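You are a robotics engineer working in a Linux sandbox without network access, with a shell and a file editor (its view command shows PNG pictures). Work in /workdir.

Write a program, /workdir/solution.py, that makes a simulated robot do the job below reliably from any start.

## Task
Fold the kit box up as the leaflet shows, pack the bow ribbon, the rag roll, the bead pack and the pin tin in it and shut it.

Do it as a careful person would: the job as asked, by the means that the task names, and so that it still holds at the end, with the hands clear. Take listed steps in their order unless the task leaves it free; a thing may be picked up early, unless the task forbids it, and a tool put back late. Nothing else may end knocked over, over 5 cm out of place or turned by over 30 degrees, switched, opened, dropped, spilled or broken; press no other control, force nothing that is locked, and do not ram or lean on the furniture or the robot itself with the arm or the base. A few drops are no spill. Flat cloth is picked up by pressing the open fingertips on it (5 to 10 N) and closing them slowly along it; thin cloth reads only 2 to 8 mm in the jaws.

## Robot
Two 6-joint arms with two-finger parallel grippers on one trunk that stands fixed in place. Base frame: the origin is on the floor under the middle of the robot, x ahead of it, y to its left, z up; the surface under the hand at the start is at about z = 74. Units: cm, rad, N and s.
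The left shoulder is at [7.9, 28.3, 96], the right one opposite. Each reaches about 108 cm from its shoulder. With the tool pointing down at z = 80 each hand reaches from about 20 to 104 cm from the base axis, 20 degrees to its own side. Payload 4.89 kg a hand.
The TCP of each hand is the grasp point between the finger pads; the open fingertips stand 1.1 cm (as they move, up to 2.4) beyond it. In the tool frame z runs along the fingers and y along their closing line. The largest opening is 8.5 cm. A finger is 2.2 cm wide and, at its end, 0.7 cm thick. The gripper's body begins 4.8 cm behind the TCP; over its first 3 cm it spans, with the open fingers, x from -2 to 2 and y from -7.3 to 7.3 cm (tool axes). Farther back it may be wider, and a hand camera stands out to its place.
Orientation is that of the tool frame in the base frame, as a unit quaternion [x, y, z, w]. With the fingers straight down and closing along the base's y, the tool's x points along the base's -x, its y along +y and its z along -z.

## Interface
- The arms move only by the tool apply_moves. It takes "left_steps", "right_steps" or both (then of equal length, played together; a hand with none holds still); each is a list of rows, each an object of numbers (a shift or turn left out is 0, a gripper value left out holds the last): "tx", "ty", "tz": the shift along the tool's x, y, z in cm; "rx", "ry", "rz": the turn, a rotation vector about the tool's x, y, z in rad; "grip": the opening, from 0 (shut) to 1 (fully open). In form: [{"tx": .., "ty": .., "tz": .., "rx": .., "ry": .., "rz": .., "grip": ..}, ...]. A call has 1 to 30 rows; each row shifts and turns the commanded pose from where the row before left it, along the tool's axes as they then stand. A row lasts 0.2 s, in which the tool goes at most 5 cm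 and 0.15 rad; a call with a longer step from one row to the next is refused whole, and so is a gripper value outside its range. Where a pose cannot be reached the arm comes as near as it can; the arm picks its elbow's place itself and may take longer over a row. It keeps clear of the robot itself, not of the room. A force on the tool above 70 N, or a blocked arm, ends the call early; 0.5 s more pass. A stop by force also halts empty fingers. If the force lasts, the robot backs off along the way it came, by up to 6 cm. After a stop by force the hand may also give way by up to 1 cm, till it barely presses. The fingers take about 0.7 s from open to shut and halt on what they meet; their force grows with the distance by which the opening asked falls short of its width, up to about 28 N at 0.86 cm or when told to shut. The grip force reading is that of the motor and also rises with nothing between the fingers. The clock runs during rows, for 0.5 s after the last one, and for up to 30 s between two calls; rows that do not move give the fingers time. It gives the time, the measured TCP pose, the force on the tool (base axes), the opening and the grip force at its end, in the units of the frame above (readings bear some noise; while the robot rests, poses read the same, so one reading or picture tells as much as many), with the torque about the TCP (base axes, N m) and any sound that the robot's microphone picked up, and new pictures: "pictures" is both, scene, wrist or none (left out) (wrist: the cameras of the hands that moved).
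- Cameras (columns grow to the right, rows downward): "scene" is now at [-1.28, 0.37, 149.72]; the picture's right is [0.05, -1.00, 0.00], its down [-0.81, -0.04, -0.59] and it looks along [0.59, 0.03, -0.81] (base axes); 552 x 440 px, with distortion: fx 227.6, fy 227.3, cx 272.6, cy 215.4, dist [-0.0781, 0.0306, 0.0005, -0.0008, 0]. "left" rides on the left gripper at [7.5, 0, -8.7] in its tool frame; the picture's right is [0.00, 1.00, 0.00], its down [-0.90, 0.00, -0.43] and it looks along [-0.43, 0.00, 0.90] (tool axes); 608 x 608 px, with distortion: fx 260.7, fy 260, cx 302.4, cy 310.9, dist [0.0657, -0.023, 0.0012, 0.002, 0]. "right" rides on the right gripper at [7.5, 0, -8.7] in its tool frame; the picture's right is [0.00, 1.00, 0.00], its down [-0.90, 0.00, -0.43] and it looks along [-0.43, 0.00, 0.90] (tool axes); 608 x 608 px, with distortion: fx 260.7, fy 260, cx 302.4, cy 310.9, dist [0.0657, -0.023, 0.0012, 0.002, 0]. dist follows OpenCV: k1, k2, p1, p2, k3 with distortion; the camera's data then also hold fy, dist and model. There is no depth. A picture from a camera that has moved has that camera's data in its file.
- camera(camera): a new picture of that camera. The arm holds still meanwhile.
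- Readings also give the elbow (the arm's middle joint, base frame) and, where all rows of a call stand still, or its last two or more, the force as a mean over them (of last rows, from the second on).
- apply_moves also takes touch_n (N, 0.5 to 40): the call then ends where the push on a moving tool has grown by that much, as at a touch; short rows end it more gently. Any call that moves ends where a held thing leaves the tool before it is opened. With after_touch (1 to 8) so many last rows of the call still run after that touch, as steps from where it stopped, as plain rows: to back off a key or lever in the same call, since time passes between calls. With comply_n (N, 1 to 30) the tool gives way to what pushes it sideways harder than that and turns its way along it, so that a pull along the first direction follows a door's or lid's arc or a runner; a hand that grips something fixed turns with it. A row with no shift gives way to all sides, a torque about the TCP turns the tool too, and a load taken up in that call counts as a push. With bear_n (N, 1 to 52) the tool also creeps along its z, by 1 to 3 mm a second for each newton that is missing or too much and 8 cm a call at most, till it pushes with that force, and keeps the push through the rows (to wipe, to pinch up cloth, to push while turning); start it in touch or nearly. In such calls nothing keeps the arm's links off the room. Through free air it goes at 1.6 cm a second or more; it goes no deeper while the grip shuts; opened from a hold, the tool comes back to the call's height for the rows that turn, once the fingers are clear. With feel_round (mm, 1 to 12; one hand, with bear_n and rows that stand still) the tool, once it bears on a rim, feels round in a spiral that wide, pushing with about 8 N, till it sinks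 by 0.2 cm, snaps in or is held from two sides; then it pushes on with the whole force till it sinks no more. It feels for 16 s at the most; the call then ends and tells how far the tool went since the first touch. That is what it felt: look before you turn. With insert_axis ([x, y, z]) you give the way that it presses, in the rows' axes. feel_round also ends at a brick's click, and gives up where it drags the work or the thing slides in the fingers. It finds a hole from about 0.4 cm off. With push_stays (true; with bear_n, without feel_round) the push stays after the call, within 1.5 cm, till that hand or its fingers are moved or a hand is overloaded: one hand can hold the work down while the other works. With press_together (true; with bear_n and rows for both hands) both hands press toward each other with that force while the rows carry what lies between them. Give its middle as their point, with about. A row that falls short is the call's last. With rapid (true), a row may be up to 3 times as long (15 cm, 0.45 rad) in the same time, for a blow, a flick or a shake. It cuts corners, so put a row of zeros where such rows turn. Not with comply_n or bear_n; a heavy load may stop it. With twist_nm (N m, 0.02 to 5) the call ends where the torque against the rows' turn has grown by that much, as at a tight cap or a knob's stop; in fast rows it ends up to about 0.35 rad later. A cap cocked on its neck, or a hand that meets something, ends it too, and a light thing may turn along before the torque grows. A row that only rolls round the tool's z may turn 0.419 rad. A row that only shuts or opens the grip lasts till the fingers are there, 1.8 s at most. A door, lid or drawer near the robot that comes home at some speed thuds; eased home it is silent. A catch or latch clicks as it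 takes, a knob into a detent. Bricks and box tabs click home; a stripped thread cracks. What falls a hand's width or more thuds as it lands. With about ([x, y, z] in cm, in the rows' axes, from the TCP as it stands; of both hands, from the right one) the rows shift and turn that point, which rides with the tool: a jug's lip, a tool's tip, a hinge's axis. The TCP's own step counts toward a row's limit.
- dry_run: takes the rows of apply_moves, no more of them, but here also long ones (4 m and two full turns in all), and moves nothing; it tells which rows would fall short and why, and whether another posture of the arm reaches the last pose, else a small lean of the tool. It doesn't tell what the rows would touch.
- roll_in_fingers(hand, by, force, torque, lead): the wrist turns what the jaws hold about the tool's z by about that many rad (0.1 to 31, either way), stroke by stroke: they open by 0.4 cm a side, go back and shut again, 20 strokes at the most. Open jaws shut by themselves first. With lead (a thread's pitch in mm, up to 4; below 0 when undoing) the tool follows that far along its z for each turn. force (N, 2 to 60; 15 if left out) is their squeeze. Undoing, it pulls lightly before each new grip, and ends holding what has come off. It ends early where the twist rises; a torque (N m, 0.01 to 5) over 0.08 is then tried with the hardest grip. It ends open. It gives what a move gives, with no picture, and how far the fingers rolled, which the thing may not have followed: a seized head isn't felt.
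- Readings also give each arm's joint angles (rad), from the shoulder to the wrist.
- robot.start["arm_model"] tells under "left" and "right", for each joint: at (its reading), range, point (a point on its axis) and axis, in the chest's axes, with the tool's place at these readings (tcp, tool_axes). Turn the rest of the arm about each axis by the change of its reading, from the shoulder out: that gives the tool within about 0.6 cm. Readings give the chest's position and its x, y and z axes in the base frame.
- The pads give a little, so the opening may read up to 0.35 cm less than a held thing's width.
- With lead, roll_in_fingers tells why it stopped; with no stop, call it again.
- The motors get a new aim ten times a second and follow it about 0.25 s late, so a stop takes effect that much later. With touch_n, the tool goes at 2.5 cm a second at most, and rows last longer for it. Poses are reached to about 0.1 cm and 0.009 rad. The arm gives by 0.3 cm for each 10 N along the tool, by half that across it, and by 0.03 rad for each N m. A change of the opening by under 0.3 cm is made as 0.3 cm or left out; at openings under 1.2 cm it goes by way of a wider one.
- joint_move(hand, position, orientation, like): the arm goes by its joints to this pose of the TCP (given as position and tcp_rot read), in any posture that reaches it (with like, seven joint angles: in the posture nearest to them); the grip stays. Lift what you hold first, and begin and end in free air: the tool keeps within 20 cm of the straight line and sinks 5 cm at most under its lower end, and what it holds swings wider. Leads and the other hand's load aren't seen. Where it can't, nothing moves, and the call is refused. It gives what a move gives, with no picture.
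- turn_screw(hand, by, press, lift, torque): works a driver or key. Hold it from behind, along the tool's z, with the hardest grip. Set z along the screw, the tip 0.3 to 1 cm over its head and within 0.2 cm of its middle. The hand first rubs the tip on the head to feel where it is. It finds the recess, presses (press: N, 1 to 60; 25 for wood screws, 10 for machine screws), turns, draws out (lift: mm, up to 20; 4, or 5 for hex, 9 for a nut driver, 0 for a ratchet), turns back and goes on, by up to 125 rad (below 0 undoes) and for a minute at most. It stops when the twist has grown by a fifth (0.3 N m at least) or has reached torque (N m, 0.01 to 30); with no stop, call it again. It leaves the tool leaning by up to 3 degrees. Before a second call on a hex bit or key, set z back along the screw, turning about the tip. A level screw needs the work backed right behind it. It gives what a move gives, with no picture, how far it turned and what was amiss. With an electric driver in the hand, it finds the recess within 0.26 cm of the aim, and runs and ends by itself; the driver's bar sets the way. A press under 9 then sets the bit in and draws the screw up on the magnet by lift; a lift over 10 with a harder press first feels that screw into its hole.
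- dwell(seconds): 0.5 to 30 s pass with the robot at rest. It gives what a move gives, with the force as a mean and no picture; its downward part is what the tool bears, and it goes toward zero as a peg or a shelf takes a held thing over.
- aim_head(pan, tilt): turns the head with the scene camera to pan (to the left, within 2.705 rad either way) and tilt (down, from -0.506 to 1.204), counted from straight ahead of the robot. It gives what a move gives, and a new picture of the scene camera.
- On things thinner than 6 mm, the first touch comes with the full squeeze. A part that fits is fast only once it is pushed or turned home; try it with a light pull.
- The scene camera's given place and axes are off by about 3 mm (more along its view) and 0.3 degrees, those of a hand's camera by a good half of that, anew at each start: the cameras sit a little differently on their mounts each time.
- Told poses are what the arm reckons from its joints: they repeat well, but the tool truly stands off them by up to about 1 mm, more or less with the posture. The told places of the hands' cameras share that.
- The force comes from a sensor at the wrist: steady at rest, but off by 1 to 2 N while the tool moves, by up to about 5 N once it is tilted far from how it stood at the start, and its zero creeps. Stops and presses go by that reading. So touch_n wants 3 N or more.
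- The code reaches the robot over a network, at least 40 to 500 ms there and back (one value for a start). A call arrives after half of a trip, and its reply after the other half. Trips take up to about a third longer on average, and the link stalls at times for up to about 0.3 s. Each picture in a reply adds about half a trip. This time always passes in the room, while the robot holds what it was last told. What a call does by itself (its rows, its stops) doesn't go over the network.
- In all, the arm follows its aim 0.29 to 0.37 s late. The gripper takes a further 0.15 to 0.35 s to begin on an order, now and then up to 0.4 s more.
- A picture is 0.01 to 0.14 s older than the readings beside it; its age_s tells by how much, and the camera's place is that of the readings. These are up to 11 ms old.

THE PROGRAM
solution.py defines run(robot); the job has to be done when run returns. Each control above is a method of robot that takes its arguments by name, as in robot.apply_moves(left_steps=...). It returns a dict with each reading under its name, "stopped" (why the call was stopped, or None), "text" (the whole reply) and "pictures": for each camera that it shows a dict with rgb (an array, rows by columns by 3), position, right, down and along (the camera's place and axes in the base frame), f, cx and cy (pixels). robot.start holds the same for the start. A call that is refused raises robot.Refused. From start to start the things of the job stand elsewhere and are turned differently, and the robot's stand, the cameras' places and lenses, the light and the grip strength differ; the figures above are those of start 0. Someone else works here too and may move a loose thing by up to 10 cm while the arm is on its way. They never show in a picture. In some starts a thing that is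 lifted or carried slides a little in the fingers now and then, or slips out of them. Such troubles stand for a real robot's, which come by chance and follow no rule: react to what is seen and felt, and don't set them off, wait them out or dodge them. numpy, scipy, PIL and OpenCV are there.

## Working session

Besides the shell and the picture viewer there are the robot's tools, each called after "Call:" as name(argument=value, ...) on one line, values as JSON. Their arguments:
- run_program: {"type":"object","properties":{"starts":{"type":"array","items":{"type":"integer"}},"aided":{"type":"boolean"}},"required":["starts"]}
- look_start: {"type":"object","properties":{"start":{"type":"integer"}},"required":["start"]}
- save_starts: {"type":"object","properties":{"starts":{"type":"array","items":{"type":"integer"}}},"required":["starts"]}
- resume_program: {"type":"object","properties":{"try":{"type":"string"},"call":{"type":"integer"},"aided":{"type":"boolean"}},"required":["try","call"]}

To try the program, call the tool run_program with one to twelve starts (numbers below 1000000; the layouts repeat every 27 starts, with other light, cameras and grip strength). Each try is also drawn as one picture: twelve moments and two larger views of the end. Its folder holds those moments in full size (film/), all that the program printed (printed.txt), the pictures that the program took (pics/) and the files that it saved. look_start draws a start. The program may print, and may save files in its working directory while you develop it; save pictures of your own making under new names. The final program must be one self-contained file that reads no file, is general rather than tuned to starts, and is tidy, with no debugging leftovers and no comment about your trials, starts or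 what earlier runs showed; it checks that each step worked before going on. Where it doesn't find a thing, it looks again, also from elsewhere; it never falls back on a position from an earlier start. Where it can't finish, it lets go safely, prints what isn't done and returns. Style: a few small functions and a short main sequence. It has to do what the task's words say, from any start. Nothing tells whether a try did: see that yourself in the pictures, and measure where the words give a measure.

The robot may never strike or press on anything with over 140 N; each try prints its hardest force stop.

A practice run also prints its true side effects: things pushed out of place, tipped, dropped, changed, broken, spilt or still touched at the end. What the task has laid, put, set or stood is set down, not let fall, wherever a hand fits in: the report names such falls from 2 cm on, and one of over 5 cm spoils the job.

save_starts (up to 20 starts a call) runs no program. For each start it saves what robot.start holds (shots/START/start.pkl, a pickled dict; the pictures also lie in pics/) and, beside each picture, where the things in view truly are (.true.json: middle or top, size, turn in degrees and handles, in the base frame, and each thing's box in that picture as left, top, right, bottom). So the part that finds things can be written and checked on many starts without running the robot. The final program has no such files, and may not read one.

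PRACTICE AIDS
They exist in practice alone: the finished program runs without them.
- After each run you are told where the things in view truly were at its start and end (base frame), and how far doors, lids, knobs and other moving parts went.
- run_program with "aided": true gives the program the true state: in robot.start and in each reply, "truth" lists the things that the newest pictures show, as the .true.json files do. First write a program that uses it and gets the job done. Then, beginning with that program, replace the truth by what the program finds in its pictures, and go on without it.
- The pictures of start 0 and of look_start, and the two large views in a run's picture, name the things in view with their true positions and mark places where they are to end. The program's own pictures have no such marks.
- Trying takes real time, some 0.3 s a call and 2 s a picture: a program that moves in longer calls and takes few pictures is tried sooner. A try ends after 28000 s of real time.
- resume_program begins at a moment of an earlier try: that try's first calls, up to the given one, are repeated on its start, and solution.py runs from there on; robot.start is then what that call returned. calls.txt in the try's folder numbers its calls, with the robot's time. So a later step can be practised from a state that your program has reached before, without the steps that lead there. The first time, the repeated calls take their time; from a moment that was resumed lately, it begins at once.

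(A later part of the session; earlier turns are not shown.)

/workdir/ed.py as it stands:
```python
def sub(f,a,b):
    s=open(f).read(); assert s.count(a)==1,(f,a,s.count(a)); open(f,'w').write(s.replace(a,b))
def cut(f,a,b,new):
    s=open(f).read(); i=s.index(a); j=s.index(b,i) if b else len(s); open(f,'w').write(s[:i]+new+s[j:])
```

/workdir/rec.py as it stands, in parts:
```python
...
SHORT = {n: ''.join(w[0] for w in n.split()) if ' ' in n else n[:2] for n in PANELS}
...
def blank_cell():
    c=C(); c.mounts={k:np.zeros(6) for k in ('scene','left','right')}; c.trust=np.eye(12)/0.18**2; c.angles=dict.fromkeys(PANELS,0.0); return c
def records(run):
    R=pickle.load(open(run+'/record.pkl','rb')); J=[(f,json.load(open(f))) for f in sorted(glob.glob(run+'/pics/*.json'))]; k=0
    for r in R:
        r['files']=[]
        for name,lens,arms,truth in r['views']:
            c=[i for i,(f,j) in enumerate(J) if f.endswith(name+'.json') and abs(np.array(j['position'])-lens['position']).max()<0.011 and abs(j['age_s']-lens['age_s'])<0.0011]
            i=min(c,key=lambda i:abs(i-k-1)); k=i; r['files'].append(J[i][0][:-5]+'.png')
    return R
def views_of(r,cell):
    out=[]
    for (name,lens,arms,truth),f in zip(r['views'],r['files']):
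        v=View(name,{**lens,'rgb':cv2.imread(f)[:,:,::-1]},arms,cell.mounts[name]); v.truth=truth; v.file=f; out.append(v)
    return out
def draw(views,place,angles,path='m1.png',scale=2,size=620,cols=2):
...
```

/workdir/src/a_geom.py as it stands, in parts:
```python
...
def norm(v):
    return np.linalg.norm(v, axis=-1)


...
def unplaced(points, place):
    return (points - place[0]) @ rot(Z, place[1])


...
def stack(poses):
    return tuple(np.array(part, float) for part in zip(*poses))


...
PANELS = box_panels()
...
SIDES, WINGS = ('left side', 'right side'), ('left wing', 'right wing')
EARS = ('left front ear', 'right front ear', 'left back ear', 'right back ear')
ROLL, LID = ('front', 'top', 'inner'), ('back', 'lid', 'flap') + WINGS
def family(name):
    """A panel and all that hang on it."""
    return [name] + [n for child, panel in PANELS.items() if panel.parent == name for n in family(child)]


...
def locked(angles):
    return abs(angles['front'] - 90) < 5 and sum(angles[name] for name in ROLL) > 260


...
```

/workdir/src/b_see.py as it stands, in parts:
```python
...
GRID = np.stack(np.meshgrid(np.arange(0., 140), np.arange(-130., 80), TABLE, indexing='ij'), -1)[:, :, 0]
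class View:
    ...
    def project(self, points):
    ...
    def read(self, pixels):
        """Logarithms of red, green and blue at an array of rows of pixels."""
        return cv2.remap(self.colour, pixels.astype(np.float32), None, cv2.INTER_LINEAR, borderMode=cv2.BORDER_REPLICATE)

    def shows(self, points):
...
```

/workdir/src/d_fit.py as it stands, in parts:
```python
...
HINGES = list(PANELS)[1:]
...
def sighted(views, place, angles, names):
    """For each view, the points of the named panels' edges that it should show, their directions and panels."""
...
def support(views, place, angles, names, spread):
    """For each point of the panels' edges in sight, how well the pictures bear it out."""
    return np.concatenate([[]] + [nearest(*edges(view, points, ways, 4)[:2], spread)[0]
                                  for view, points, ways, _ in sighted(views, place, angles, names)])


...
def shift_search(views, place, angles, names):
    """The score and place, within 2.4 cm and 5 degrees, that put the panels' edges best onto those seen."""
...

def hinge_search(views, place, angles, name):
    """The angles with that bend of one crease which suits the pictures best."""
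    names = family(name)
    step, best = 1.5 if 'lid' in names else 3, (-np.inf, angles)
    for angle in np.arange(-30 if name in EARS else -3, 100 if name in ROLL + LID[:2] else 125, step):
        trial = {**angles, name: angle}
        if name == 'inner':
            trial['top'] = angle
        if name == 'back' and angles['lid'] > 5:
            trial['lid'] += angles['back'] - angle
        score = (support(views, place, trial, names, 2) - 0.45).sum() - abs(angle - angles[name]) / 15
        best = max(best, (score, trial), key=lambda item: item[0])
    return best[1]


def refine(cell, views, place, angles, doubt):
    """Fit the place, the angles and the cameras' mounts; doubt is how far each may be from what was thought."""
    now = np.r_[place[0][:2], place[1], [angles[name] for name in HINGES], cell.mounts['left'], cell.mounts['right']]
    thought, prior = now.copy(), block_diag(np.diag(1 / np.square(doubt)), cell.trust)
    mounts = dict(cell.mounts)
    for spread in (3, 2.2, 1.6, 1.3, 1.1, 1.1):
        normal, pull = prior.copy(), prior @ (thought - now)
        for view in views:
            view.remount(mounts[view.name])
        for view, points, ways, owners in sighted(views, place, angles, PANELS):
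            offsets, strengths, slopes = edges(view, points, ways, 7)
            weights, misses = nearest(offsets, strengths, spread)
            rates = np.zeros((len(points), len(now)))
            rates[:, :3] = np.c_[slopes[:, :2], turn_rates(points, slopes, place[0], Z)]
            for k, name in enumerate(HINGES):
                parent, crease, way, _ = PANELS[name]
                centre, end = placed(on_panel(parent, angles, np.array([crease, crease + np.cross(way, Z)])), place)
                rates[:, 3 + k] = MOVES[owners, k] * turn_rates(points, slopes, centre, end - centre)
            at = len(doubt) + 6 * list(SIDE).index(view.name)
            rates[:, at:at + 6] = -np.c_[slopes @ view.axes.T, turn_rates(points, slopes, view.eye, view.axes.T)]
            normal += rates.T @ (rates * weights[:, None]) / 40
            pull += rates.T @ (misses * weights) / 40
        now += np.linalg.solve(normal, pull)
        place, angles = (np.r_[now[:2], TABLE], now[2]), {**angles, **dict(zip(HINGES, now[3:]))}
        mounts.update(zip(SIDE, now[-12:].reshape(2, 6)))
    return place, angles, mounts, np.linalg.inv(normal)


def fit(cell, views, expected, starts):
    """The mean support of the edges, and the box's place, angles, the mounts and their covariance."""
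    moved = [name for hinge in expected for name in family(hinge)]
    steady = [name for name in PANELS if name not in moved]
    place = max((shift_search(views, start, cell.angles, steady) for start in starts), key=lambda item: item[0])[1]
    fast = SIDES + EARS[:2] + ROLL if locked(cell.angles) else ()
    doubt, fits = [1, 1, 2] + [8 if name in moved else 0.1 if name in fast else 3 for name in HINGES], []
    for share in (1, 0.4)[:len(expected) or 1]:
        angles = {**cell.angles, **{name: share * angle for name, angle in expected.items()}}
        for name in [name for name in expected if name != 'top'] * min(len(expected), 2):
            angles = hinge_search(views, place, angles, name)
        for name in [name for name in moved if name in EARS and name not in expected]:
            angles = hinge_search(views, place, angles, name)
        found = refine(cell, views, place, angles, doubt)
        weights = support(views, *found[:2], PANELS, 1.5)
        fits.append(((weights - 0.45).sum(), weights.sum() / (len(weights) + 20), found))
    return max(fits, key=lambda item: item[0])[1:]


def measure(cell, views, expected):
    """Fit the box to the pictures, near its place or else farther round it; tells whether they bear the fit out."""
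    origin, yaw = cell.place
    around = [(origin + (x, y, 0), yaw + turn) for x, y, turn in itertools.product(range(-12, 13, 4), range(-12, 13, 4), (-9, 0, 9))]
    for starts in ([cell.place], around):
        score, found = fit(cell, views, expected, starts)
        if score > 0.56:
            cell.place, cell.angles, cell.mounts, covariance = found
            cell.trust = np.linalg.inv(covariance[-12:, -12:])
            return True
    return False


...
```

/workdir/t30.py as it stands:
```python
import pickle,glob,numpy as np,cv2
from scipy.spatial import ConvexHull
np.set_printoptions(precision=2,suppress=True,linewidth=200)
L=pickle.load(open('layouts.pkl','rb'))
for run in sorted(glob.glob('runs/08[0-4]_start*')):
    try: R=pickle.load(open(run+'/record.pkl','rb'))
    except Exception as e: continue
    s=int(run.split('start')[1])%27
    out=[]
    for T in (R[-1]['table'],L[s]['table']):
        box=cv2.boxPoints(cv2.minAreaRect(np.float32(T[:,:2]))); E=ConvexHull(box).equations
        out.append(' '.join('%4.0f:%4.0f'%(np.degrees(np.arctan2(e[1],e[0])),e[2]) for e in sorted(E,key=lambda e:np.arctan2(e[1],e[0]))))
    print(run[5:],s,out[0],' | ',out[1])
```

```bash
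cd /workdir && sed -i "s/    s=int(run.split('start')\[1\])%27/    s=int(run.split('start')[1])%27\n    if 'table' not in R[-1]: continue/" t30.py && python3 t30.py; ls runs | grep -c .; python3 - <<'E'
import pickle,numpy as np
np.set_printoptions(precision=0,suppress=True,linewidth=200)
L=pickle.load(open('/workdir/layouts.pkl','rb'))
for s in range(27):
    print(s,L[s]['box'][0][:2],round(L[s]['box'][1]),L[s]['table'][:,:2].min(0),L[s]['table'][:,:2].max(0))
E
```

```text
082_start30 3  -90:-200   -0:-200   90:-200  180:-200  |  -135:  24  -45:-134   45: -99  135:   4
083_start34 7  -90:-200   -0:-200   90:-200  180:-200  |   -90:-129   -0: -94   90:  -1  180:  19
084_start30 3 -135:  24  -45:-130   45:-105  135:   3  |  -135:  24  -45:-134   45: -99  135:   4
084_start31 4  -90:-119   -0:-111   90:  -6  180:  25  |   -90:-124   -0: -99   90:  -6  180:  24
084_start33 6  -91:-125   -1:-105   89:  -3  179:  25  |   -90:-129   -0: -99   90:  -1  180:  24
084_start34 7 -179:  19  -89:-125    1:-100   91:  -1  |   -90:-129   -0: -94   90:  -1  180:  19
084_start36 9  -90:-119   -0: -98   90:  -6  180:  19  |   -90:-124   -0: -95   90:  -6  180:  20
084_start43 16 -180:  19  -90:-120   -0: -99   90:  -6  |   -90:-123   -0: -94   90:  -7  180:  19
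084_start45 18 -180:  19  -90:-129   -0: -99   90:   4  |   -90:-133   -0: -94   90:   3  180:  19
084_start46 19 -135:  25  -45:-140   45:-105  135:  13  |  -135:  25  -45:-143   45:-100  135:  13
084_start47 20 -180:  20  -90:-124   -0:-101   90:  -1  |   -90:-128   -0: -94   90:  -2  180:  19
084_start48 21 -180:  20  -90:-124   -0:-100   90:  -2  |   -90:-129   -0: -95   90:  -1  180:  20
084_start49 22 -135:  33  -45:-126   45:-114  135:  -1  |  -135:  33  -45:-129   45:-108  135:  -1
084_start52 25  -91:-126   -1:-101   89:  -1  179:  20  |   -90:-129   -0: -94   90:  -1  180:  19
116
0 [75. -7.] -140 [ 19. -77.] [164.  68.]
1 [ 47. -51.] 170 [  29. -124.] [104.   6.]
2 [ 72. -26.] -124 [ 19. -85.] [164.  60.]
3 [ 76. -17.] -137 [ 20. -77.] [164.  68.]
4 [ 40. -56.] 175 [  24. -124.] [99.  6.]
5 [ 35. -53.] -171 [  19. -124.] [94.  6.]
6 [ 44. -53.] 157 [  24. -129.] [99.  1.]
7 [ 35. -58.] -174 [  19. -129.] [94.  1.]
8 [ 70. -24.] -154 [ 19. -90.] [164.  55.]
9 [ 34. -54.] -174 [  20. -124.] [95.  6.]
10 [72. -8.] -132 [ 20. -70.] [165.  75.]
11 [ 37. -53.] -172 [  20. -129.] [95.  1.]
12 [69.  6.] -160 [ 19. -63.] [164.  82.]
13 [74. -5.] -125 [ 19. -71.] [164.  74.]
14 [ 69. -10.] -134 [ 19. -71.] [164.  74.]
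15 [ 78. -15.] -146 [ 20. -84.] [165.  61.]
16 [ 34. -50.] 176 [  19. -123.] [94.  7.]
17 [ 76. -23.] -141 [ 20. -84.] [165.  61.]
18 [ 39. -65.] 172 [  19. -133.] [94. -3.]
19 [ 82. -26.] -148 [ 27. -84.] [172.  61.]
20 [ 34. -62.] -179 [  19. -128.] [94.  2.]
21 [ 45. -60.] -157 [  20. -129.] [95.  1.]
22 [77. -4.] -175 [ 23. -68.] [167.  77.]
23 [ 45. -61.] 155 [  24. -129.] [99.  1.]
24 [ 47. -55.] -151 [  25. -129.] [100.   1.]
25 [ 36. -55.] 158 [  19. -129.] [94.  1.]
26 [ 36. -56.] -161 [  20. -129.] [95.  1.]
```

```bash
cd /workdir && cat t14.py; grep -h "||" runs/084_start*/log.txt | wc -l; for s in 30 31 33 34 36 43 45 46 47 48 49 52; do echo == $s; grep -E "\|\||NO FIT" runs/084_start$s/log.txt | cut -c1-190; done
```

```text
exec(open('rec.py').read())
E=[]; G=[]
for run in RUNS[int(sys.argv[1])::int(sys.argv[2])]:
    R=records(run); cell=blank_cell(); t0=time.time(); n=0
    for i,r in enumerate(R):
        if r['kind']!='measure' or r['true'][0] is None: continue
        V=views_of(r,cell); tp,known=r['true']; ex=r['expected']; n+=1
        if 'lid' in ex and 'back' not in ex: ex={**ex,'back':88}
        ex={k:ex[k] for k in PANELS if k in ex}
        if not ex and r['angles']['lid']==58: cell.angles.update(back=90,lid=58)
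        cell.angles.update(ex); place=r['place']
        if abs(place[1]-tp[1])>4.5: place=(place[0],tp[1]+2)
        s,(p,a,m,cov)=fit(cell,V,ex,[place]); sd=np.sqrt(np.diag(cov)); d=unplaced(p[0],tp)[:2]
        own=[support(V,p,a,[k],1.5) for k in ex]
        bad={k:a[k]-known[k] for k in known if abs(a[k]-known[k])>3.5}
        E.append((*d,p[1]-tp[1],s,*sd[:3],*[a[k]-known.get(k,np.nan) if k in ex else np.nan for k in HINGES]))
        if bad or norm(d)>0.25 or abs(p[1]-tp[1])>0.6 or s<0.6 or any(len(o)<12 or o.mean()<0.5 for k,o in zip(ex,own) if k!='top'):
            print(run[5:],i,[SHORT[k] for k in ex],d,'%.1f'%(p[1]-tp[1]),'s %.2f'%s,' '.join('%s %.0f/%.0f(%.0f)'%(SHORT[k],a[k],known[k],sd[3+HINGES.index(k)]) for k in bad),['%d:%.2f'%(len(o),o.sum()/max(len(o),1)) for o in own],flush=True)
        cell.angles=a if s>0.55 and not any(abs(x)>12 for x in bad.values()) else {**a,**known}
        if s>0.6: cell.mounts.update(m); cell.trust=np.linalg.inv(cov[-12:,-12:])
    print('#',run[5:],'%.1fs each'%((time.time()-t0)/n),cell.mounts['left'],cell.mounts['right'],flush=True)
E=np.array(E); print('median abs',np.nanmedian(np.abs(E),0)); print('95%',np.nanpercentile(np.abs(E),95,0)); print('mean',np.nanmean(E,0)); print(HINGES)
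51
== 30
[337]        rs=11 rfe=4 rbe=3 moved -0.4 0.0 -0.1 s 0.75 || rs:11/20 rfe:4/0
[360]        rs=13 moved 0.1 -0.0 -0.0 s 0.75 || rs:13/23 rfe:5/0
[383]        rs=14 rfe=7 moved 0.1 -0.0 -0.0 s 0.75 || rs:14/25 rfe:7/0
[407]        rs=15 moved 0.0 -0.0 -0.1 s 0.75 || rs:15/27 rfe:6/0
[431]        rs=16 moved -0.1 -0.0 -0.1 s 0.75 || rs:16/28 rfe:6/0
[454]        rs=17 moved -0.0 -0.0 -0.1 s 0.75 || rs:17/29 rfe:6/0
[478]        rs=17 moved -0.0 0.0 0.1 s 0.75 || rs:17/30 rfe:6/0
[1012]        fr=88 to=90 in=90 moved -0.2 0.1 -0.1 s 0.69 || rs:85/89 rfe:93/90
== 31
[164]        rs=7 moved -1.3 0.6 -2.5 s 0.71 || rs:7/11
[935]        fr=18 to=26 in=25 moved -0.1 6.3 1.2 s 0.32 0.66 || to:26/46 in:25/8
[1009]        fr=16 to=24 in=24 moved -0.2 6.3 0.1 s 0.35 0.69 || to:24/41 in:24/7
[1086]        fr=16 to=24 in=24 moved -0.4 6.2 0.5 s 0.32 0.69 || to:24/42 in:24/8
== 33
[365]        ls=18 moved 0.6 0.2 0.6 s 0.75 || lbe:5/0
[685]        ls=76 lbe=93 moved 0.1 0.1 -0.7 s 0.66 || ls:76/72
[995]        fr=42 to=16 in=16 moved -0.3 4.9 1.2 s 0.37 0.69 || to:16/26 in:16/7 ls:72/76
[1102]        fr=26 to=93 in=89 moved -0.4 6.6 1.3 s 0.34 0.66 || to:93/36 in:89/7 ls:72/77
== 34
[915]        fr=13 moved -0.2 -0.4 1.2 s 0.69 || rfe:93/76
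[974]        fr=41 moved -0.3 0.1 0.8 s 0.70 || rfe:91/84
[1051]        fr=89 to=93 in=95 moved -0.1 -0.2 -0.3 s 0.60 || to:93/90 in:95/90 ls:80/89
== 36
[952]        NO FIT moved 0.0 0.0 0.0 s 0.55 0.55 || ls:83/89 rs:80/89 rfe:93/90
[964]        fr=89 to=89 in=91 moved 0.2 0.1 0.6 s 0.57 || ls:83/89 rs:80/89 rfe:93/90 OFF [0.3 0.  0.6]
[1417]        ba=30 moved 0.3 0.2 0.9 s 0.62 ||  OFF [ 0.2 -0.1  0.8]
[1653]        NO FIT moved 0.0 0.0 0.0 s 0.20 0.37 || ba:90/29 li:58/45 fl:71/88 OFF [-0.  13.5  0.2]
[1725]        NO FIT moved 0.0 0.0 0.0 s 0.33 0.50 || ba:88/19 fl:89/71 OFF [-0.5 13.1  3.5]
[1740]        NO FIT moved 0.0 0.0 0.0 s 0.35 0.40 || ba:88/19 fl:89/71 OFF [-0.5 13.1  3.5]
[1763]        NO FIT moved 0.0 0.0 0.0 s 0.33 0.39 || ba:88/19 fl:89/71 OFF [-0.5 13.1  3.5]
== 43
[194]        rs=9 rfe=2 moved -0.3 0.0 0.1 s 0.73 || rs:9/14
[1034]        NO FIT moved 0.0 0.0 0.0 s 0.55 0.55 || ls:83/89 lfe:93/90 rs:84/89
[1048]        fr=90 to=89 in=90 moved -0.3 -0.0 -0.4 s 0.59 || ls:83/89 lfe:93/90 rs:84/89 OFF [-0.4  0.1 -0.7]
[1718]        ba=30 li=30 fl=74 moved 0.1 0.1 1.0 s 0.59 || ba:30/38 li:30/18
[1754]         moved -0.1 0.0 -0.1 s 0.71 || ba:30/37 li:30/18
[1781]        NO FIT moved 0.0 0.0 0.0 s 0.25 0.39 || ba:90/23 li:58/94 lw:91/103 lbe:93/137 rw:95/105 rbe:90/131 OFF [0.1 7.6 0.1]
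[1859]        ba=15 li=48 fl=78 moved -0.2 -7.6 -0.3 s 0.37 0.78 ||  OFF [-0.3 -3.4 -4.9]
[1888]        NO FIT moved 0.0 0.0 0.0 s 0.23 0.39 || ba:90/35 li:58/78 OFF [ 0.9  8.6 -7.6]
[2002]        NO FIT moved 0.0 0.0 0.0 s 0.23 0.35 || ba:90/34 li:58/78 OFF [ 0.6  8.6 -5.8]
== 45
[131]        rs=9 rfe=3 moved 0.0 -0.0 0.0 s 0.71 || rs:9/13
[196]        rs=15 rfe=4 moved -0.0 0.1 -0.1 s 0.70 || rs:15/21 rfe:4/0
[228]        rs=15 rbe=7 moved -0.8 -0.0 -0.1 s 0.68 || rs:15/23 rfe:4/0 rbe:7/0
[259]        rs=23 rfe=0 rbe=4 moved -0.8 -0.0 -0.4 s 0.70 || rbe:4/0
[883]        fr=89 to=93 in=94 moved -0.1 -0.2 -0.2 s 0.63 || in:94/88 rs:86/89
[1602]        ba=90 li=89 fl=73 moved 0.1 -0.1 0.3 s 0.86 || fl:73/87
== 46
== 47
[948]        fr=89 to=90 in=89 moved -0.1 -0.0 -0.0 s 0.60 || ls:84/89 lfe:94/90 rs:85/89 rfe:94/90
[1588]        ba=96 li=83 moved 0.3 -0.3 0.8 s 0.69 || ba:96/36 li:83/17
[1631]         moved 0.1 0.2 0.6 s 0.69 || ba:95/36 li:84/17
== 48
[266]        ls=3 lfe=4 lbe=3 moved 0.0 0.0 0.0 s 0.78 || ls:3/9 lfe:4/0
[767]        NO FIT moved 0.0 0.0 0.0 s 0.35 0.54 || fr:38/-0 rs:83/69 rfe:92/76 OFF [ 3.1  1.5 -6.2]
[780]        fr=0 rs=81 moved -2.7 -1.8 6.3 s 0.40 0.57 || rs:81/69 rfe:93/76
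[933]        fr=51 to=46 in=47 moved -0.9 -1.2 -1.0 s 0.58 || to:46/27 in:47/66 lfe:93/88 rs:78/86
[1002]        fr=14 to=53 in=52 moved -0.0 6.0 -0.2 s 0.30 0.57 || to:53/31 in:52/74 lfe:93/85 rs:78/86 rfe:91/85
[1075]        NO FIT moved 0.0 0.0 0.0 s 0.51 0.51 || fr:90/15 to:90/31 in:90/77 lfe:93/85 rs:78/86 rfe:91/85
[1088]        fr=45 to=91 in=91 moved 0.1 -0.3 -0.1 s 0.57 || fr:45/15 to:91/31 in:91/77 lfe:93/85 rs:78/86 rfe:91/85
== 49
== 52
```

```bash
cd /workdir && cat > t31.py <<'E'
exec(open('rec.py').read())
run='runs/084_start30'; R=records(run)
for i,r in enumerate(R):
    if r['kind']=='measure' and 425<r['time']<440: break
cell=blank_cell(); cell.mounts=r['mounts']; V=views_of(r,cell); tp,known=r['true']
print(r['expected'],{SHORT[k]:round(v) for k,v in r['angles'].items()},known)
for v in V: print(unplaced(v.eye,tp))
t=time.time()
for a in range(5,45,2):
    A={**r['angles'],**known,'right side':a}; w=support(V,tp,A,family('right side'),2); print(a,len(w),'%.1f'%(w-0.45).sum(),end=' | ')
print(time.time()-t)
a=draw(V,tp,{**r['angles'],**known},None); b=draw(V,tp,{**r['angles'],'right side':16},None); cv2.imwrite('m1.png',np.vstack([a,b]))
E
python3 t31.py
```

```text
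{'right side': np.float64(24.406221202697616)} {'ba': 0, 'fr': 0, 'to': 0, 'in': 0, 'li': 0, 'fl': 0, 'ls': 88, 'lw': 0, 'lfe': -13, 'lbe': -15, 'rs': 24, 'rw': 0, 'rfe': 6, 'rbe': 2} {'front': 0.0, 'top': -0.0, 'inner': -0.0, 'back': 0.0, 'left side': 87.5, 'left front ear': -13.0, 'left back ear': -13.2, 'right side': 28.3, 'right wing': 0.1, 'right front ear': 0.0, 'right back ear': 0.2}
[27.8   0.93 27.66]
[-2.56  0.6  27.65]
5 169 -35.5 | 7 169 -27.0 | 9 169 -10.4 | 11 169 9.9 | 13 169 30.8 | 15 169 42.2 | 17 169 41.1 | 19 169 28.8 | 21 162 11.9 | 23 162 7.9 | 25 162 17.5 | 27 162 38.1 | 29 162 51.4 | 31 206 41.2 | 33 206 21.2 | 35 206 -0.6 | 37 206 -13.4 | 39 206 -17.4 | 41 238 -10.4 | 43 238 -10.1 | 0.18405604362487793
```

View /workdir/m1.png

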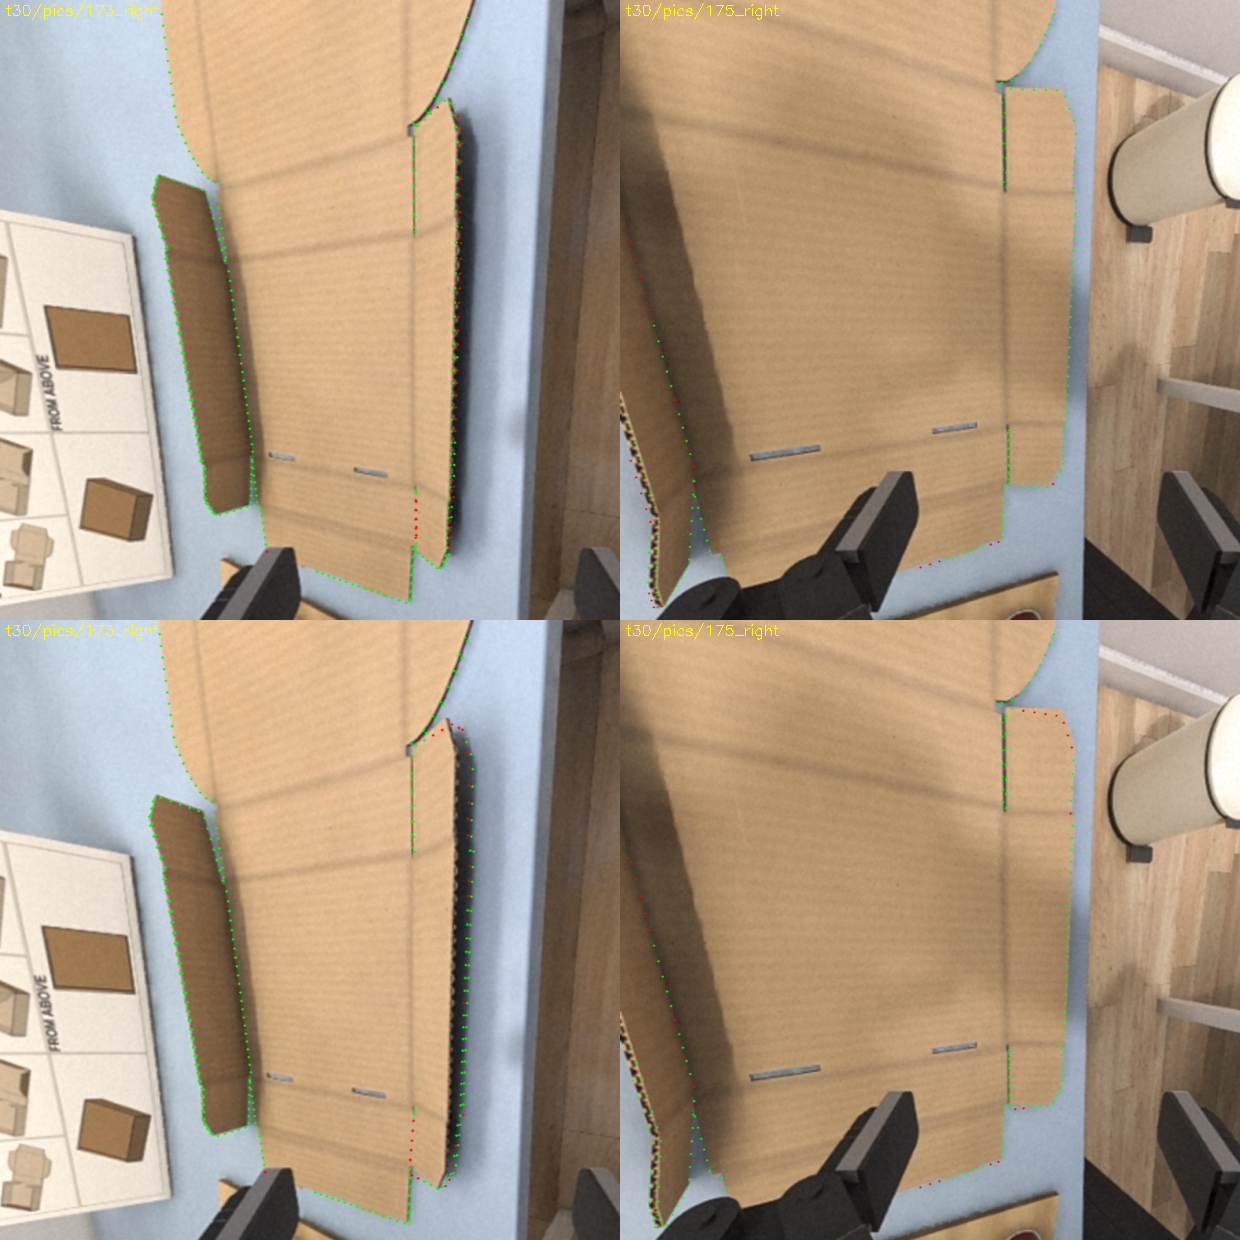

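```bash
cd /workdir && cat > t32.py <<'E'
exec(open('rec.py').read())
for run in sorted(glob.glob('runs/08[014]_start*')):
    R=records(run); M=[r for r in R if r['kind']=='measure' and r['true'][0]]
    out={'left':[], 'right':[]}; tab={'left':[], 'right':[]}
    for r in M[::4]:
        cell=blank_cell(); cell.mounts=r['mounts']; V=views_of(r,cell); tp,known=r['true']
        for v,P,W,o in sighted(V,tp,{**r['angles'],**known},PANELS):
            px=v.project(P); c=np.stack([v.read((px+d)[None])[0] for d in ((2,0),(-2,0),(0,2),(0,-2))]); w=c[...,0]-c[...,2]
            out[v.name]+=list(w.max(0))
            g=GRID[::2,::2]; c=v.read(v.project(g)); m=v.shows(g)&(norm(g-v.eye)<50); w=(c[...,0]-c[...,2])[m]; l=c.mean(2)[m]
            if len(w)>100:
                t=np.percentile(w,8); sh=(w<t+0.3)&(l<4.3); tab[v.name].append((t,np.median(w[sh]) if sh.any() else np.nan))
    print(run[5:],*['%s card %s table %s'%(h[0],np.percentile(out[h],[3,10,50]),np.nanmedian(tab[h],0)) for h in out if len(tab[h])],flush=True)
E
python3 t32.py 2>&1 | grep -v Warn
```

```text
080_start1 l card [-0.04  0.06  0.4 ] table [-0.15  0.08] r card [0.14 0.27 0.45] table [-0.16  0.07]
080_start14 l card [0.22 0.28 0.4 ] table [-0.12  0.07] r card [0.07 0.17 0.45] table [-0.18  0.06]
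081_start27 l card [0.02 0.11 0.45] table [-0.13  0.1 ] r card [0.03 0.16 0.42] table [-0.19  0.04]
081_start29 l card [-0.13 -0.01  0.32] table [-0.23 -0.03] r card [-0.02  0.13  0.35] table [-0.24 -0.03]
081_start30 l card [0.07 0.13 0.3 ] table [-0.12  0.06] r card [-0.12  0.06  0.36] table [-0.14  0.07]
081_start31 l card [-0.04  0.13  0.34] table [-0.12  0.11] r card [0.14 0.27 0.44] table [-0.14  0.1 ]
081_start32 l card [0.24 0.31 0.41] table [-0.13  0.07] r card [0.11 0.26 0.49] table [-0.1   0.11]
081_start33 l card [0.05 0.12 0.33] table [-0.17  0.01] r card [0.2  0.27 0.33] table [-0.2   0.04]
081_start34 l card [0.16 0.23 0.33] table [-0.14  0.03] r card [0.3  0.35 0.48] table [-0.15  0.09]
081_start36 l card [0.26 0.29 0.42] table [-0.11  0.08] r card [0.19 0.26 0.41] table [-0.14  0.05]
081_start38 l card [-0.04  0.04  0.37] table [-0.16  0.04] r card [-0.01  0.11  0.48] table [-0.14  0.08]
081_start43 l card [-0.04  0.01  0.34] table [-0.17  0.  ] r card [0.06 0.19 0.37] table [-0.15  0.07]
081_start45 l card [0.07 0.16 0.39] table [-0.12  0.05] r card [0.16 0.27 0.44] table [-0.16  0.06]
081_start46 l card [0.2  0.28 0.34] table [-0.15  0.03] r card [0.14 0.23 0.36] table [-0.18  0.02]
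084_start30 l card [0.05 0.13 0.3 ] table [-0.12  0.06] r card [0.05 0.2  0.42] table [-0.15  0.05]
084_start31 l card [-0.01  0.16  0.34] table [-0.11  0.11] r card [0.22 0.31 0.42] table [-0.12  0.11]
084_start33 l card [0.05 0.13 0.33] table [-0.17 -0.  ] r card [0.18 0.24 0.36] table [-0.2 -0. ]
084_start34 l card [0.13 0.24 0.33] table [-0.14  0.03] r card [0.27 0.33 0.46] table [-0.15  0.05]
084_start36 l card [0.26 0.31 0.46] table [-0.11  0.1 ] r card [0.17 0.27 0.44] table [-0.16  0.05]
084_start43 l card [-0.04  0.08  0.38] table [-0.19  0.01] r card [0.09 0.23 0.42] table [-0.17  0.04]
084_start45 l card [0.08 0.17 0.41] table [-0.12  0.05] r card [0.16 0.26 0.43] table [-0.16  0.05]
084_start46 l card [0.19 0.28 0.34] table [-0.15  0.03] r card [0.16 0.24 0.35] table [-0.19  0.01]
084_start47 l card [0.26 0.4  0.51] table [-0.01  0.16] r card [0.24 0.34 0.52] table [-0.09  0.13]
084_start48 l card [-0.05  0.26  0.36] table [-0.13  0.09] r card [0.2  0.31 0.5 ] table [-0.1   0.11]
084_start49 l card [0.22 0.26 0.36] table [-0.13  0.04] r card [0.02 0.08 0.38] table [-0.15  0.07]
084_start52 l card [-0.03  0.07  0.35] table [-0.16  0.03] r card [0.23 0.28 0.38] table [-0.16  0.09]
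```

```bash
cd /workdir && python3 - <<'E'
from ed import *
f='src/d_fit.py'
cut(f,'def hinge_search','def refine','''def bent(angles, name, angle):
    """The angles with one crease bent; the inner wall shares its bend with the top strip, and a bent lid keeps its slope."""
    trial = {**angles, name: angle}
    if name == 'inner':
        trial['top'] = angle
    if name == 'back' and angles['lid'] > 5:
        trial['lid'] += angles['back'] - angle
    return trial


def best_trial(views, place, angles, name, trials, spread=2):
    """The trial angles that put a panel, and all that hang on it, best onto the edges seen."""
    return max(trials, key=lambda trial: (support(views, place, trial, family(name), spread) - 0.45).sum()
               - abs(trial[name] - angles[name]) / 15)


def hinge_search(views, place, angles, name, reach=200):
    """Try all bends of one crease."""
    bends = np.arange(-30 if name in EARS else -3, 100 if name in ROLL + LID[:2] else 125, 1.5 if name in LID[:2] else 3)
    trials = [bent(angles, name, angle) for angle in bends if abs(angle - angles[name]) < reach]
    return best_trial(views, place, angles, name, [angles] + trials)


def pair_search(views, place, angles, wall, leaf):
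    """Try all bends of a wall together with those of the leaf on it."""
    trials = [bent({**angles, wall: a}, leaf, b) for a in range(2, 96, 4) for b in range(0, 98, 2)]
    return best_trial(views, place, angles, wall, trials, 3)


''')
cut(f,'def fit(','def measure','''def fit(cell, views, expected, starts):
    """The mean support of the edges, and the box's place, angles, the mounts and their covariance."""
    moved = [name for hinge in expected for name in family(hinge) if name not in EARS or expected[hinge] > 45]
    steady = [name for name in PANELS if not any(name in family(hinge) for hinge in expected)]
    place = max((shift_search(views, start, cell.angles, steady) for start in starts), key=lambda item: item[0])[1]
    fast = SIDES + EARS[:2] + ROLL if locked(cell.angles) and 'inner' not in expected else ()
    standing = [name for name in SIDES + EARS if cell.angles[name] > 45 and name not in fast and name not in moved]
    doubt = [1, 1, 2] + [8 if name in moved else 0.1 if name in fast else 3 for name in HINGES]
    guesses, fits = [cell.angles], []
    guesses += [pair_search(views, place, cell.angles, *pair) for pair in (('front', 'inner'), ('back', 'lid')) if pair[1] in expected]
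    for angles in guesses:
        for name in [name for name in expected if name != 'top'] + [name for name in moved if name in EARS and name not in expected]:
            angles = hinge_search(views, place, angles, name)
        for name in standing:
            angles = hinge_search(views, place, angles, name, 20)
        found = refine(cell, views, place, angles, doubt)
        weights = support(views, *found[:2], PANELS, 1.5)
        fits.append(((weights - 0.45).sum(), weights.sum() / (len(weights) + 20), found))
    return max(fits, key=lambda item: item[0])[1:]


''')
E
cat > t14.py <<'E'
exec(open('rec.py').read())
if os.environ.get('PATCH'): exec(open(os.environ['PATCH']).read())
RUNS=sorted(sum((glob.glob('runs/%s_start*'%p) for p in os.environ.get('RUNS','084').split()),[]))
E=[]; G=[]
for run in RUNS[int(sys.argv[1])::int(sys.argv[2])]:
    R=records(run); cell=blank_cell(); t0=time.time(); n=0
    for i,r in enumerate(R):
        if r['kind']!='measure' or r['true'][0] is None: continue
        V=views_of(r,cell); tp,known=r['true']; ex=r['expected']; n+=1
        if not ex and r['angles']['lid']==58: cell.angles.update(back=90,lid=58)
        if r['angles']['right side']==90 and r['angles']['left side']==90: cell.angles.update(dict.fromkeys(SIDES + EARS[:2] + ROLL, 90.0))
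        cell.angles.update(ex); place=r['place']
        if abs(place[1]-tp[1])>4.5 or norm(place[0]-tp[0])>2.3: place=(tp[0]+[0.5,0.5,0],tp[1]+2)
        s,(p,a,m,cov)=fit(cell,V,ex,[place]); sd=np.sqrt(np.diag(cov)); d=unplaced(p[0],tp)[:2]
        bad={k:a[k]-known[k] for k in known if abs(a[k]-known[k])>3.5 and k not in ('top','inner')}
        if 'inner' in known and 'top' in known and abs(a['top']+a['inner']-known['top']-known['inner'])>8: bad['inner']=a['inner']-known['inner']
        E.append((*d,p[1]-tp[1],s,len(bad),*[a[k]-known.get(k,np.nan) if k in ex else np.nan for k in HINGES]))
        if bad or norm(d)>0.3 or abs(p[1]-tp[1])>0.8 or s<0.6:
            print(run[5:],'%.0f'%r['time'],[SHORT[k] for k in ex],d,'%.1f'%(p[1]-tp[1]),'s %.2f'%s,' '.join('%s %.0f/%.0f(%.0f)'%(SHORT[k],a[k],known[k],sd[3+HINGES.index(k)]) for k in bad),flush=True)
        cell.angles=a if s>0.55 and not any(abs(x)>12 for x in bad.values()) else {**a,**known}
        if s>0.6: cell.mounts.update(m); cell.trust=np.linalg.inv(cov[-12:,-12:])
    print('#',run[5:],'%.1fs each'%((time.time()-t0)/max(n,1)),flush=True)
E=np.array(E); print('n',len(E),'95%',np.nanpercentile(np.abs(E),95,0)); print('mean',np.nanmean(E,0))
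E
export OMP_NUM_THREADS=1 OPENBLAS_NUM_THREADS=1; (python3 t14.py 0 2 > o0.txt 2>&1 &  python3 t14.py 1 2 > o1.txt 2>&1; wait); cat o0.txt o1.txt | grep -v -i warn
```

```text
084_start30 337 ['rs'] [0.04 0.1 ] -0.0 s 0.74 rs 12/20(2)
084_start30 873 ['rbe'] [-0.04  0.03] -0.0 s 0.72 rfe 98/93(2)
084_start30 932 ['fr'] [-0.04  0.04] -0.0 s 0.69 rbe 87/92(3)
# 084_start30 0.9s each
084_start33 1102 ['fr', 'to', 'in'] [-0.02  0.07] -0.0 s 0.74 in 90/7(5)
# 084_start33 1.7s each
084_start36 873 ['fr'] [0.05 0.09] 0.2 s 0.66 lbe 90/94(2)
084_start36 952 ['fr', 'to', 'in'] [0.28 0.03] 0.4 s 0.68 ls 85/89(1) lfe 84/90(2) rbe 88/93(2) in 94/89(5)
084_start36 964 ['fr', 'to', 'in'] [0.07 0.02] 0.1 s 0.73 lfe 82/90(2)
084_start36 1279 ['fl'] [ 0.17 -0.08] 0.1 s 0.68 lbe 87/93(3) rbe 87/93(3)
084_start36 1653 [] [-0.27 -2.22] -1.4 s 0.33 ba 90/29(2) li 58/45(3) fl 69/88(3)
084_start36 1725 ['ba', 'li', 'fl'] [ 0.06 -0.84] 2.3 s 0.58 ba 29/19(3) fl 89/71(2) lbe 108/93(2) rbe 107/92(2)
084_start36 1740 ['ba', 'li', 'fl'] [ 0.07 -0.81] 2.3 s 0.57 ba 29/19(2) fl 89/71(1) lbe 109/93(2) rbe 104/92(1)
084_start36 1763 ['ba', 'li', 'fl'] [ 0.12 -2.14] 2.3 s 0.82 
# 084_start36 3.4s each
084_start45 131 ['rs'] [0.15 0.02] -0.0 s 0.71 rs 9/13(2)
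084_start45 196 ['rs'] [0.18 0.01] 0.0 s 0.69 rs 15/21(2)
084_start45 810 ['fr'] [0.08 0.12] 0.0 s 0.61 lbe 95/91(3)
084_start45 883 ['fr', 'to', 'in'] [0.09 0.03] 0.1 s 0.69 in 95/88(5)
084_start45 1150 ['fl'] [ 0.16 -0.08] 0.1 s 0.65 lbe 87/91(3)
084_start45 1194 ['fl'] [ 0.16 -0.03] 0.1 s 0.65 lbe 96/91(3)
084_start45 1221 ['fl'] [ 0.15 -0.07] 0.1 s 0.66 lbe 95/91(3)
084_start45 1516 [] [-0.03 -0.11] 0.2 s 0.57 
084_start45 1602 ['ba', 'li', 'fl'] [-0.01 -0.03] 0.1 s 0.85 fl 73/87(2) lbe 72/90(3)
# 084_start45 1.6s each
084_start47 871 ['fr'] [-0.05 -0.11] 0.1 s 0.71 lbe 87/91(3)
084_start47 948 ['fr', 'to', 'in'] [-0.2  -0.17] -0.1 s 0.70 in 93/90(5)
# 084_start47 1.4s each
# 084_start49 0.5s each
n 186 95% [ 0.16  0.17  0.27  0.78  1.    1.6  43.64 60.59  9.52  3.04 17.93  1.09  2.81  1.34  1.64  4.83  1.61  1.57  0.72]
mean [ 0.03 -0.06  0.12  0.72  0.18  0.    8.14 16.17  1.49 -0.19  0.52 -0.21 -0.45  0.52 -0.45 -0.56 -0.1   0.8  -0.19]
084_start31 164 ['rs'] [0.08 0.02] 0.2 s 0.71 rs 7/11(2)
# 084_start31 2.0s each
084_start34 1051 ['fr', 'to', 'in'] [-0.04  0.  ] -0.3 s 0.72 rfe 84/90(3) in 94/90(5)
084_start34 1647 ['fl'] [-0.05  0.06] -0.1 s 0.74 lbe 96/92(3) rbe 99/93(3)
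084_start34 1671 ['fl'] [-0.09  0.08] -0.1 s 0.73 lbe 99/92(3) rbe 98/93(3)
084_start34 1696 ['fl'] [-0.08  0.08] -0.1 s 0.74 lbe 96/92(3) rbe 98/93(3)
084_start34 1720 ['fl'] [-0.07  0.05] -0.1 s 0.75 lbe 96/92(3) rbe 98/93(3)
# 084_start34 0.7s each
084_start43 194 ['rs'] [-0.01  0.14] 0.0 s 0.73 rs 9/14(2)
084_start43 945 ['fr'] [-0.02  0.21] -0.3 s 0.66 lbe 98/94(3)
084_start43 1048 ['fr', 'to', 'in'] [-0.08  0.12] -0.0 s 0.74 lfe 93/90(2)
084_start43 1781 [] [-0.6   0.64] -0.1 s 0.30 ba 90/23(2) li 58/94(2) lw 92/103(3) lbe 93/137(3) rw 96/105(3) rbe 90/131(3)
084_start43 1859 ['ba', 'li', 'fl'] [ 0.05 -0.89] -3.9 s 0.48 li 88/50(2) fl 57/76(3) lbe 137/94(3) rw 105/96(6) rbe 131/93(3)
084_start43 1888 [] [-0.8   1.94] 3.8 s 0.30 ba 90/35(1) li 58/78(2) lw 103/91(3) rbe 84/93(2)
084_start43 2002 [] [-1.2   2.01] -2.4 s 0.28 ba 89/34(1) li 58/78(2)
# 084_start43 2.7s each
# 084_start46 0.7s each
084_start48 266 ['ls'] [ 0.04 -0.03] -0.0 s 0.77 ls 4/9(2)
084_start48 634 ['lbe'] [0.09 0.05] -0.0 s 0.75 rfe 89/92(2)
# 084_start48 3.1s each
# 084_start52 0.5s each
n 160 95% [ 0.16  0.15  0.19  0.79  2.    1.69 21.34 21.23  0.71 32.41 10.23  1.76  2.3   1.2   0.98  2.94  1.16  1.35  0.98]
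mean [-0.04  0.04 -0.07  0.73  0.21 -0.23  2.69 -2.27 -0.13  9.52 -1.66 -0.   -0.58 -0.05  0.23  0.1   0.13  0.48  0.38]
```

```bash
cd /workdir && cat > t31.py <<'E'
exec(open('rec.py').read())
ims=[]
for run,t in (('runs/084_start33',1102),('runs/084_start36',1725)):
    R=records(run)
    r=[r for r in R if r['kind']=='measure' and abs(r['time']-t)<1][0]
    cell=blank_cell(); cell.mounts=r['mounts']; V=views_of(r,cell); tp,known=r['true']
    print(r['expected'],{SHORT[k]:round(v) for k,v in known.items()})
    cell.angles={**r['angles'],**known,**r['expected']}
    s,(p,a,m,cov)=fit(cell,V,r['expected'],[tp]); print(s,{SHORT[k]:round(v) for k,v in a.items()},p,tp)
    A={**r['angles'],**known}
    for pp,aa in ((tp,A),(p,a)):
        w=support(V,pp,aa,PANELS,1.5); print(len(w),(w-0.45).sum())
        ims.append(draw(V[:2],pp,aa,None,size=400))
cv2.imwrite('m1.png',np.vstack([np.hstack(ims[:2]),np.hstack(ims[2:])]))
E
python3 t31.py
```

```text
{'front': 90, 'top': 90, 'inner': 90} {'fr': 25, 'to': 36, 'in': 7, 'ls': 77, 'lfe': 93, 'lbe': 92, 'rs': 86, 'rfe': 93, 'rbe': 95}
0.7429847260060876 {'ba': 1, 'fr': 26, 'to': 93, 'in': 89, 'li': -1, 'fl': 0, 'ls': 77, 'lw': 0, 'lfe': 93, 'lbe': 92, 'rs': 87, 'rw': 0, 'rfe': 93, 'rbe': 93} (array([ 45.63, -66.87,  74.  ]), np.float64(169.5728939630101)) (array([ 45.61, -66.89,  74.  ]), np.float64(169.619903766591))
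744 208.52631777368734
733 228.35270052385985
{'back': 88, 'lid': 91, 'flap': 89} {'fr': 90, 'to': 90, 'in': 89, 'ba': 19, 'fl': 71, 'ls': 90, 'lw': 94, 'lfe': 90, 'lbe': 93, 'rs': 89, 'rfe': 90, 'rbe': 92}
0.563140923094039 {'ba': 27, 'fr': 90, 'to': 90, 'in': 89, 'li': 14, 'fl': 90, 'ls': 90, 'lw': 92, 'lfe': 90, 'lbe': 108, 'rs': 89, 'rw': 93, 'rfe': 90, 'rbe': 108} (array([ 42.59, -36.09,  74.  ]), np.float64(-178.40196346928795)) (array([ 42.65, -36.68,  74.  ]), np.float64(-180.73568544163095))
667 -106.40730611860407
780 99.51273847523116
```

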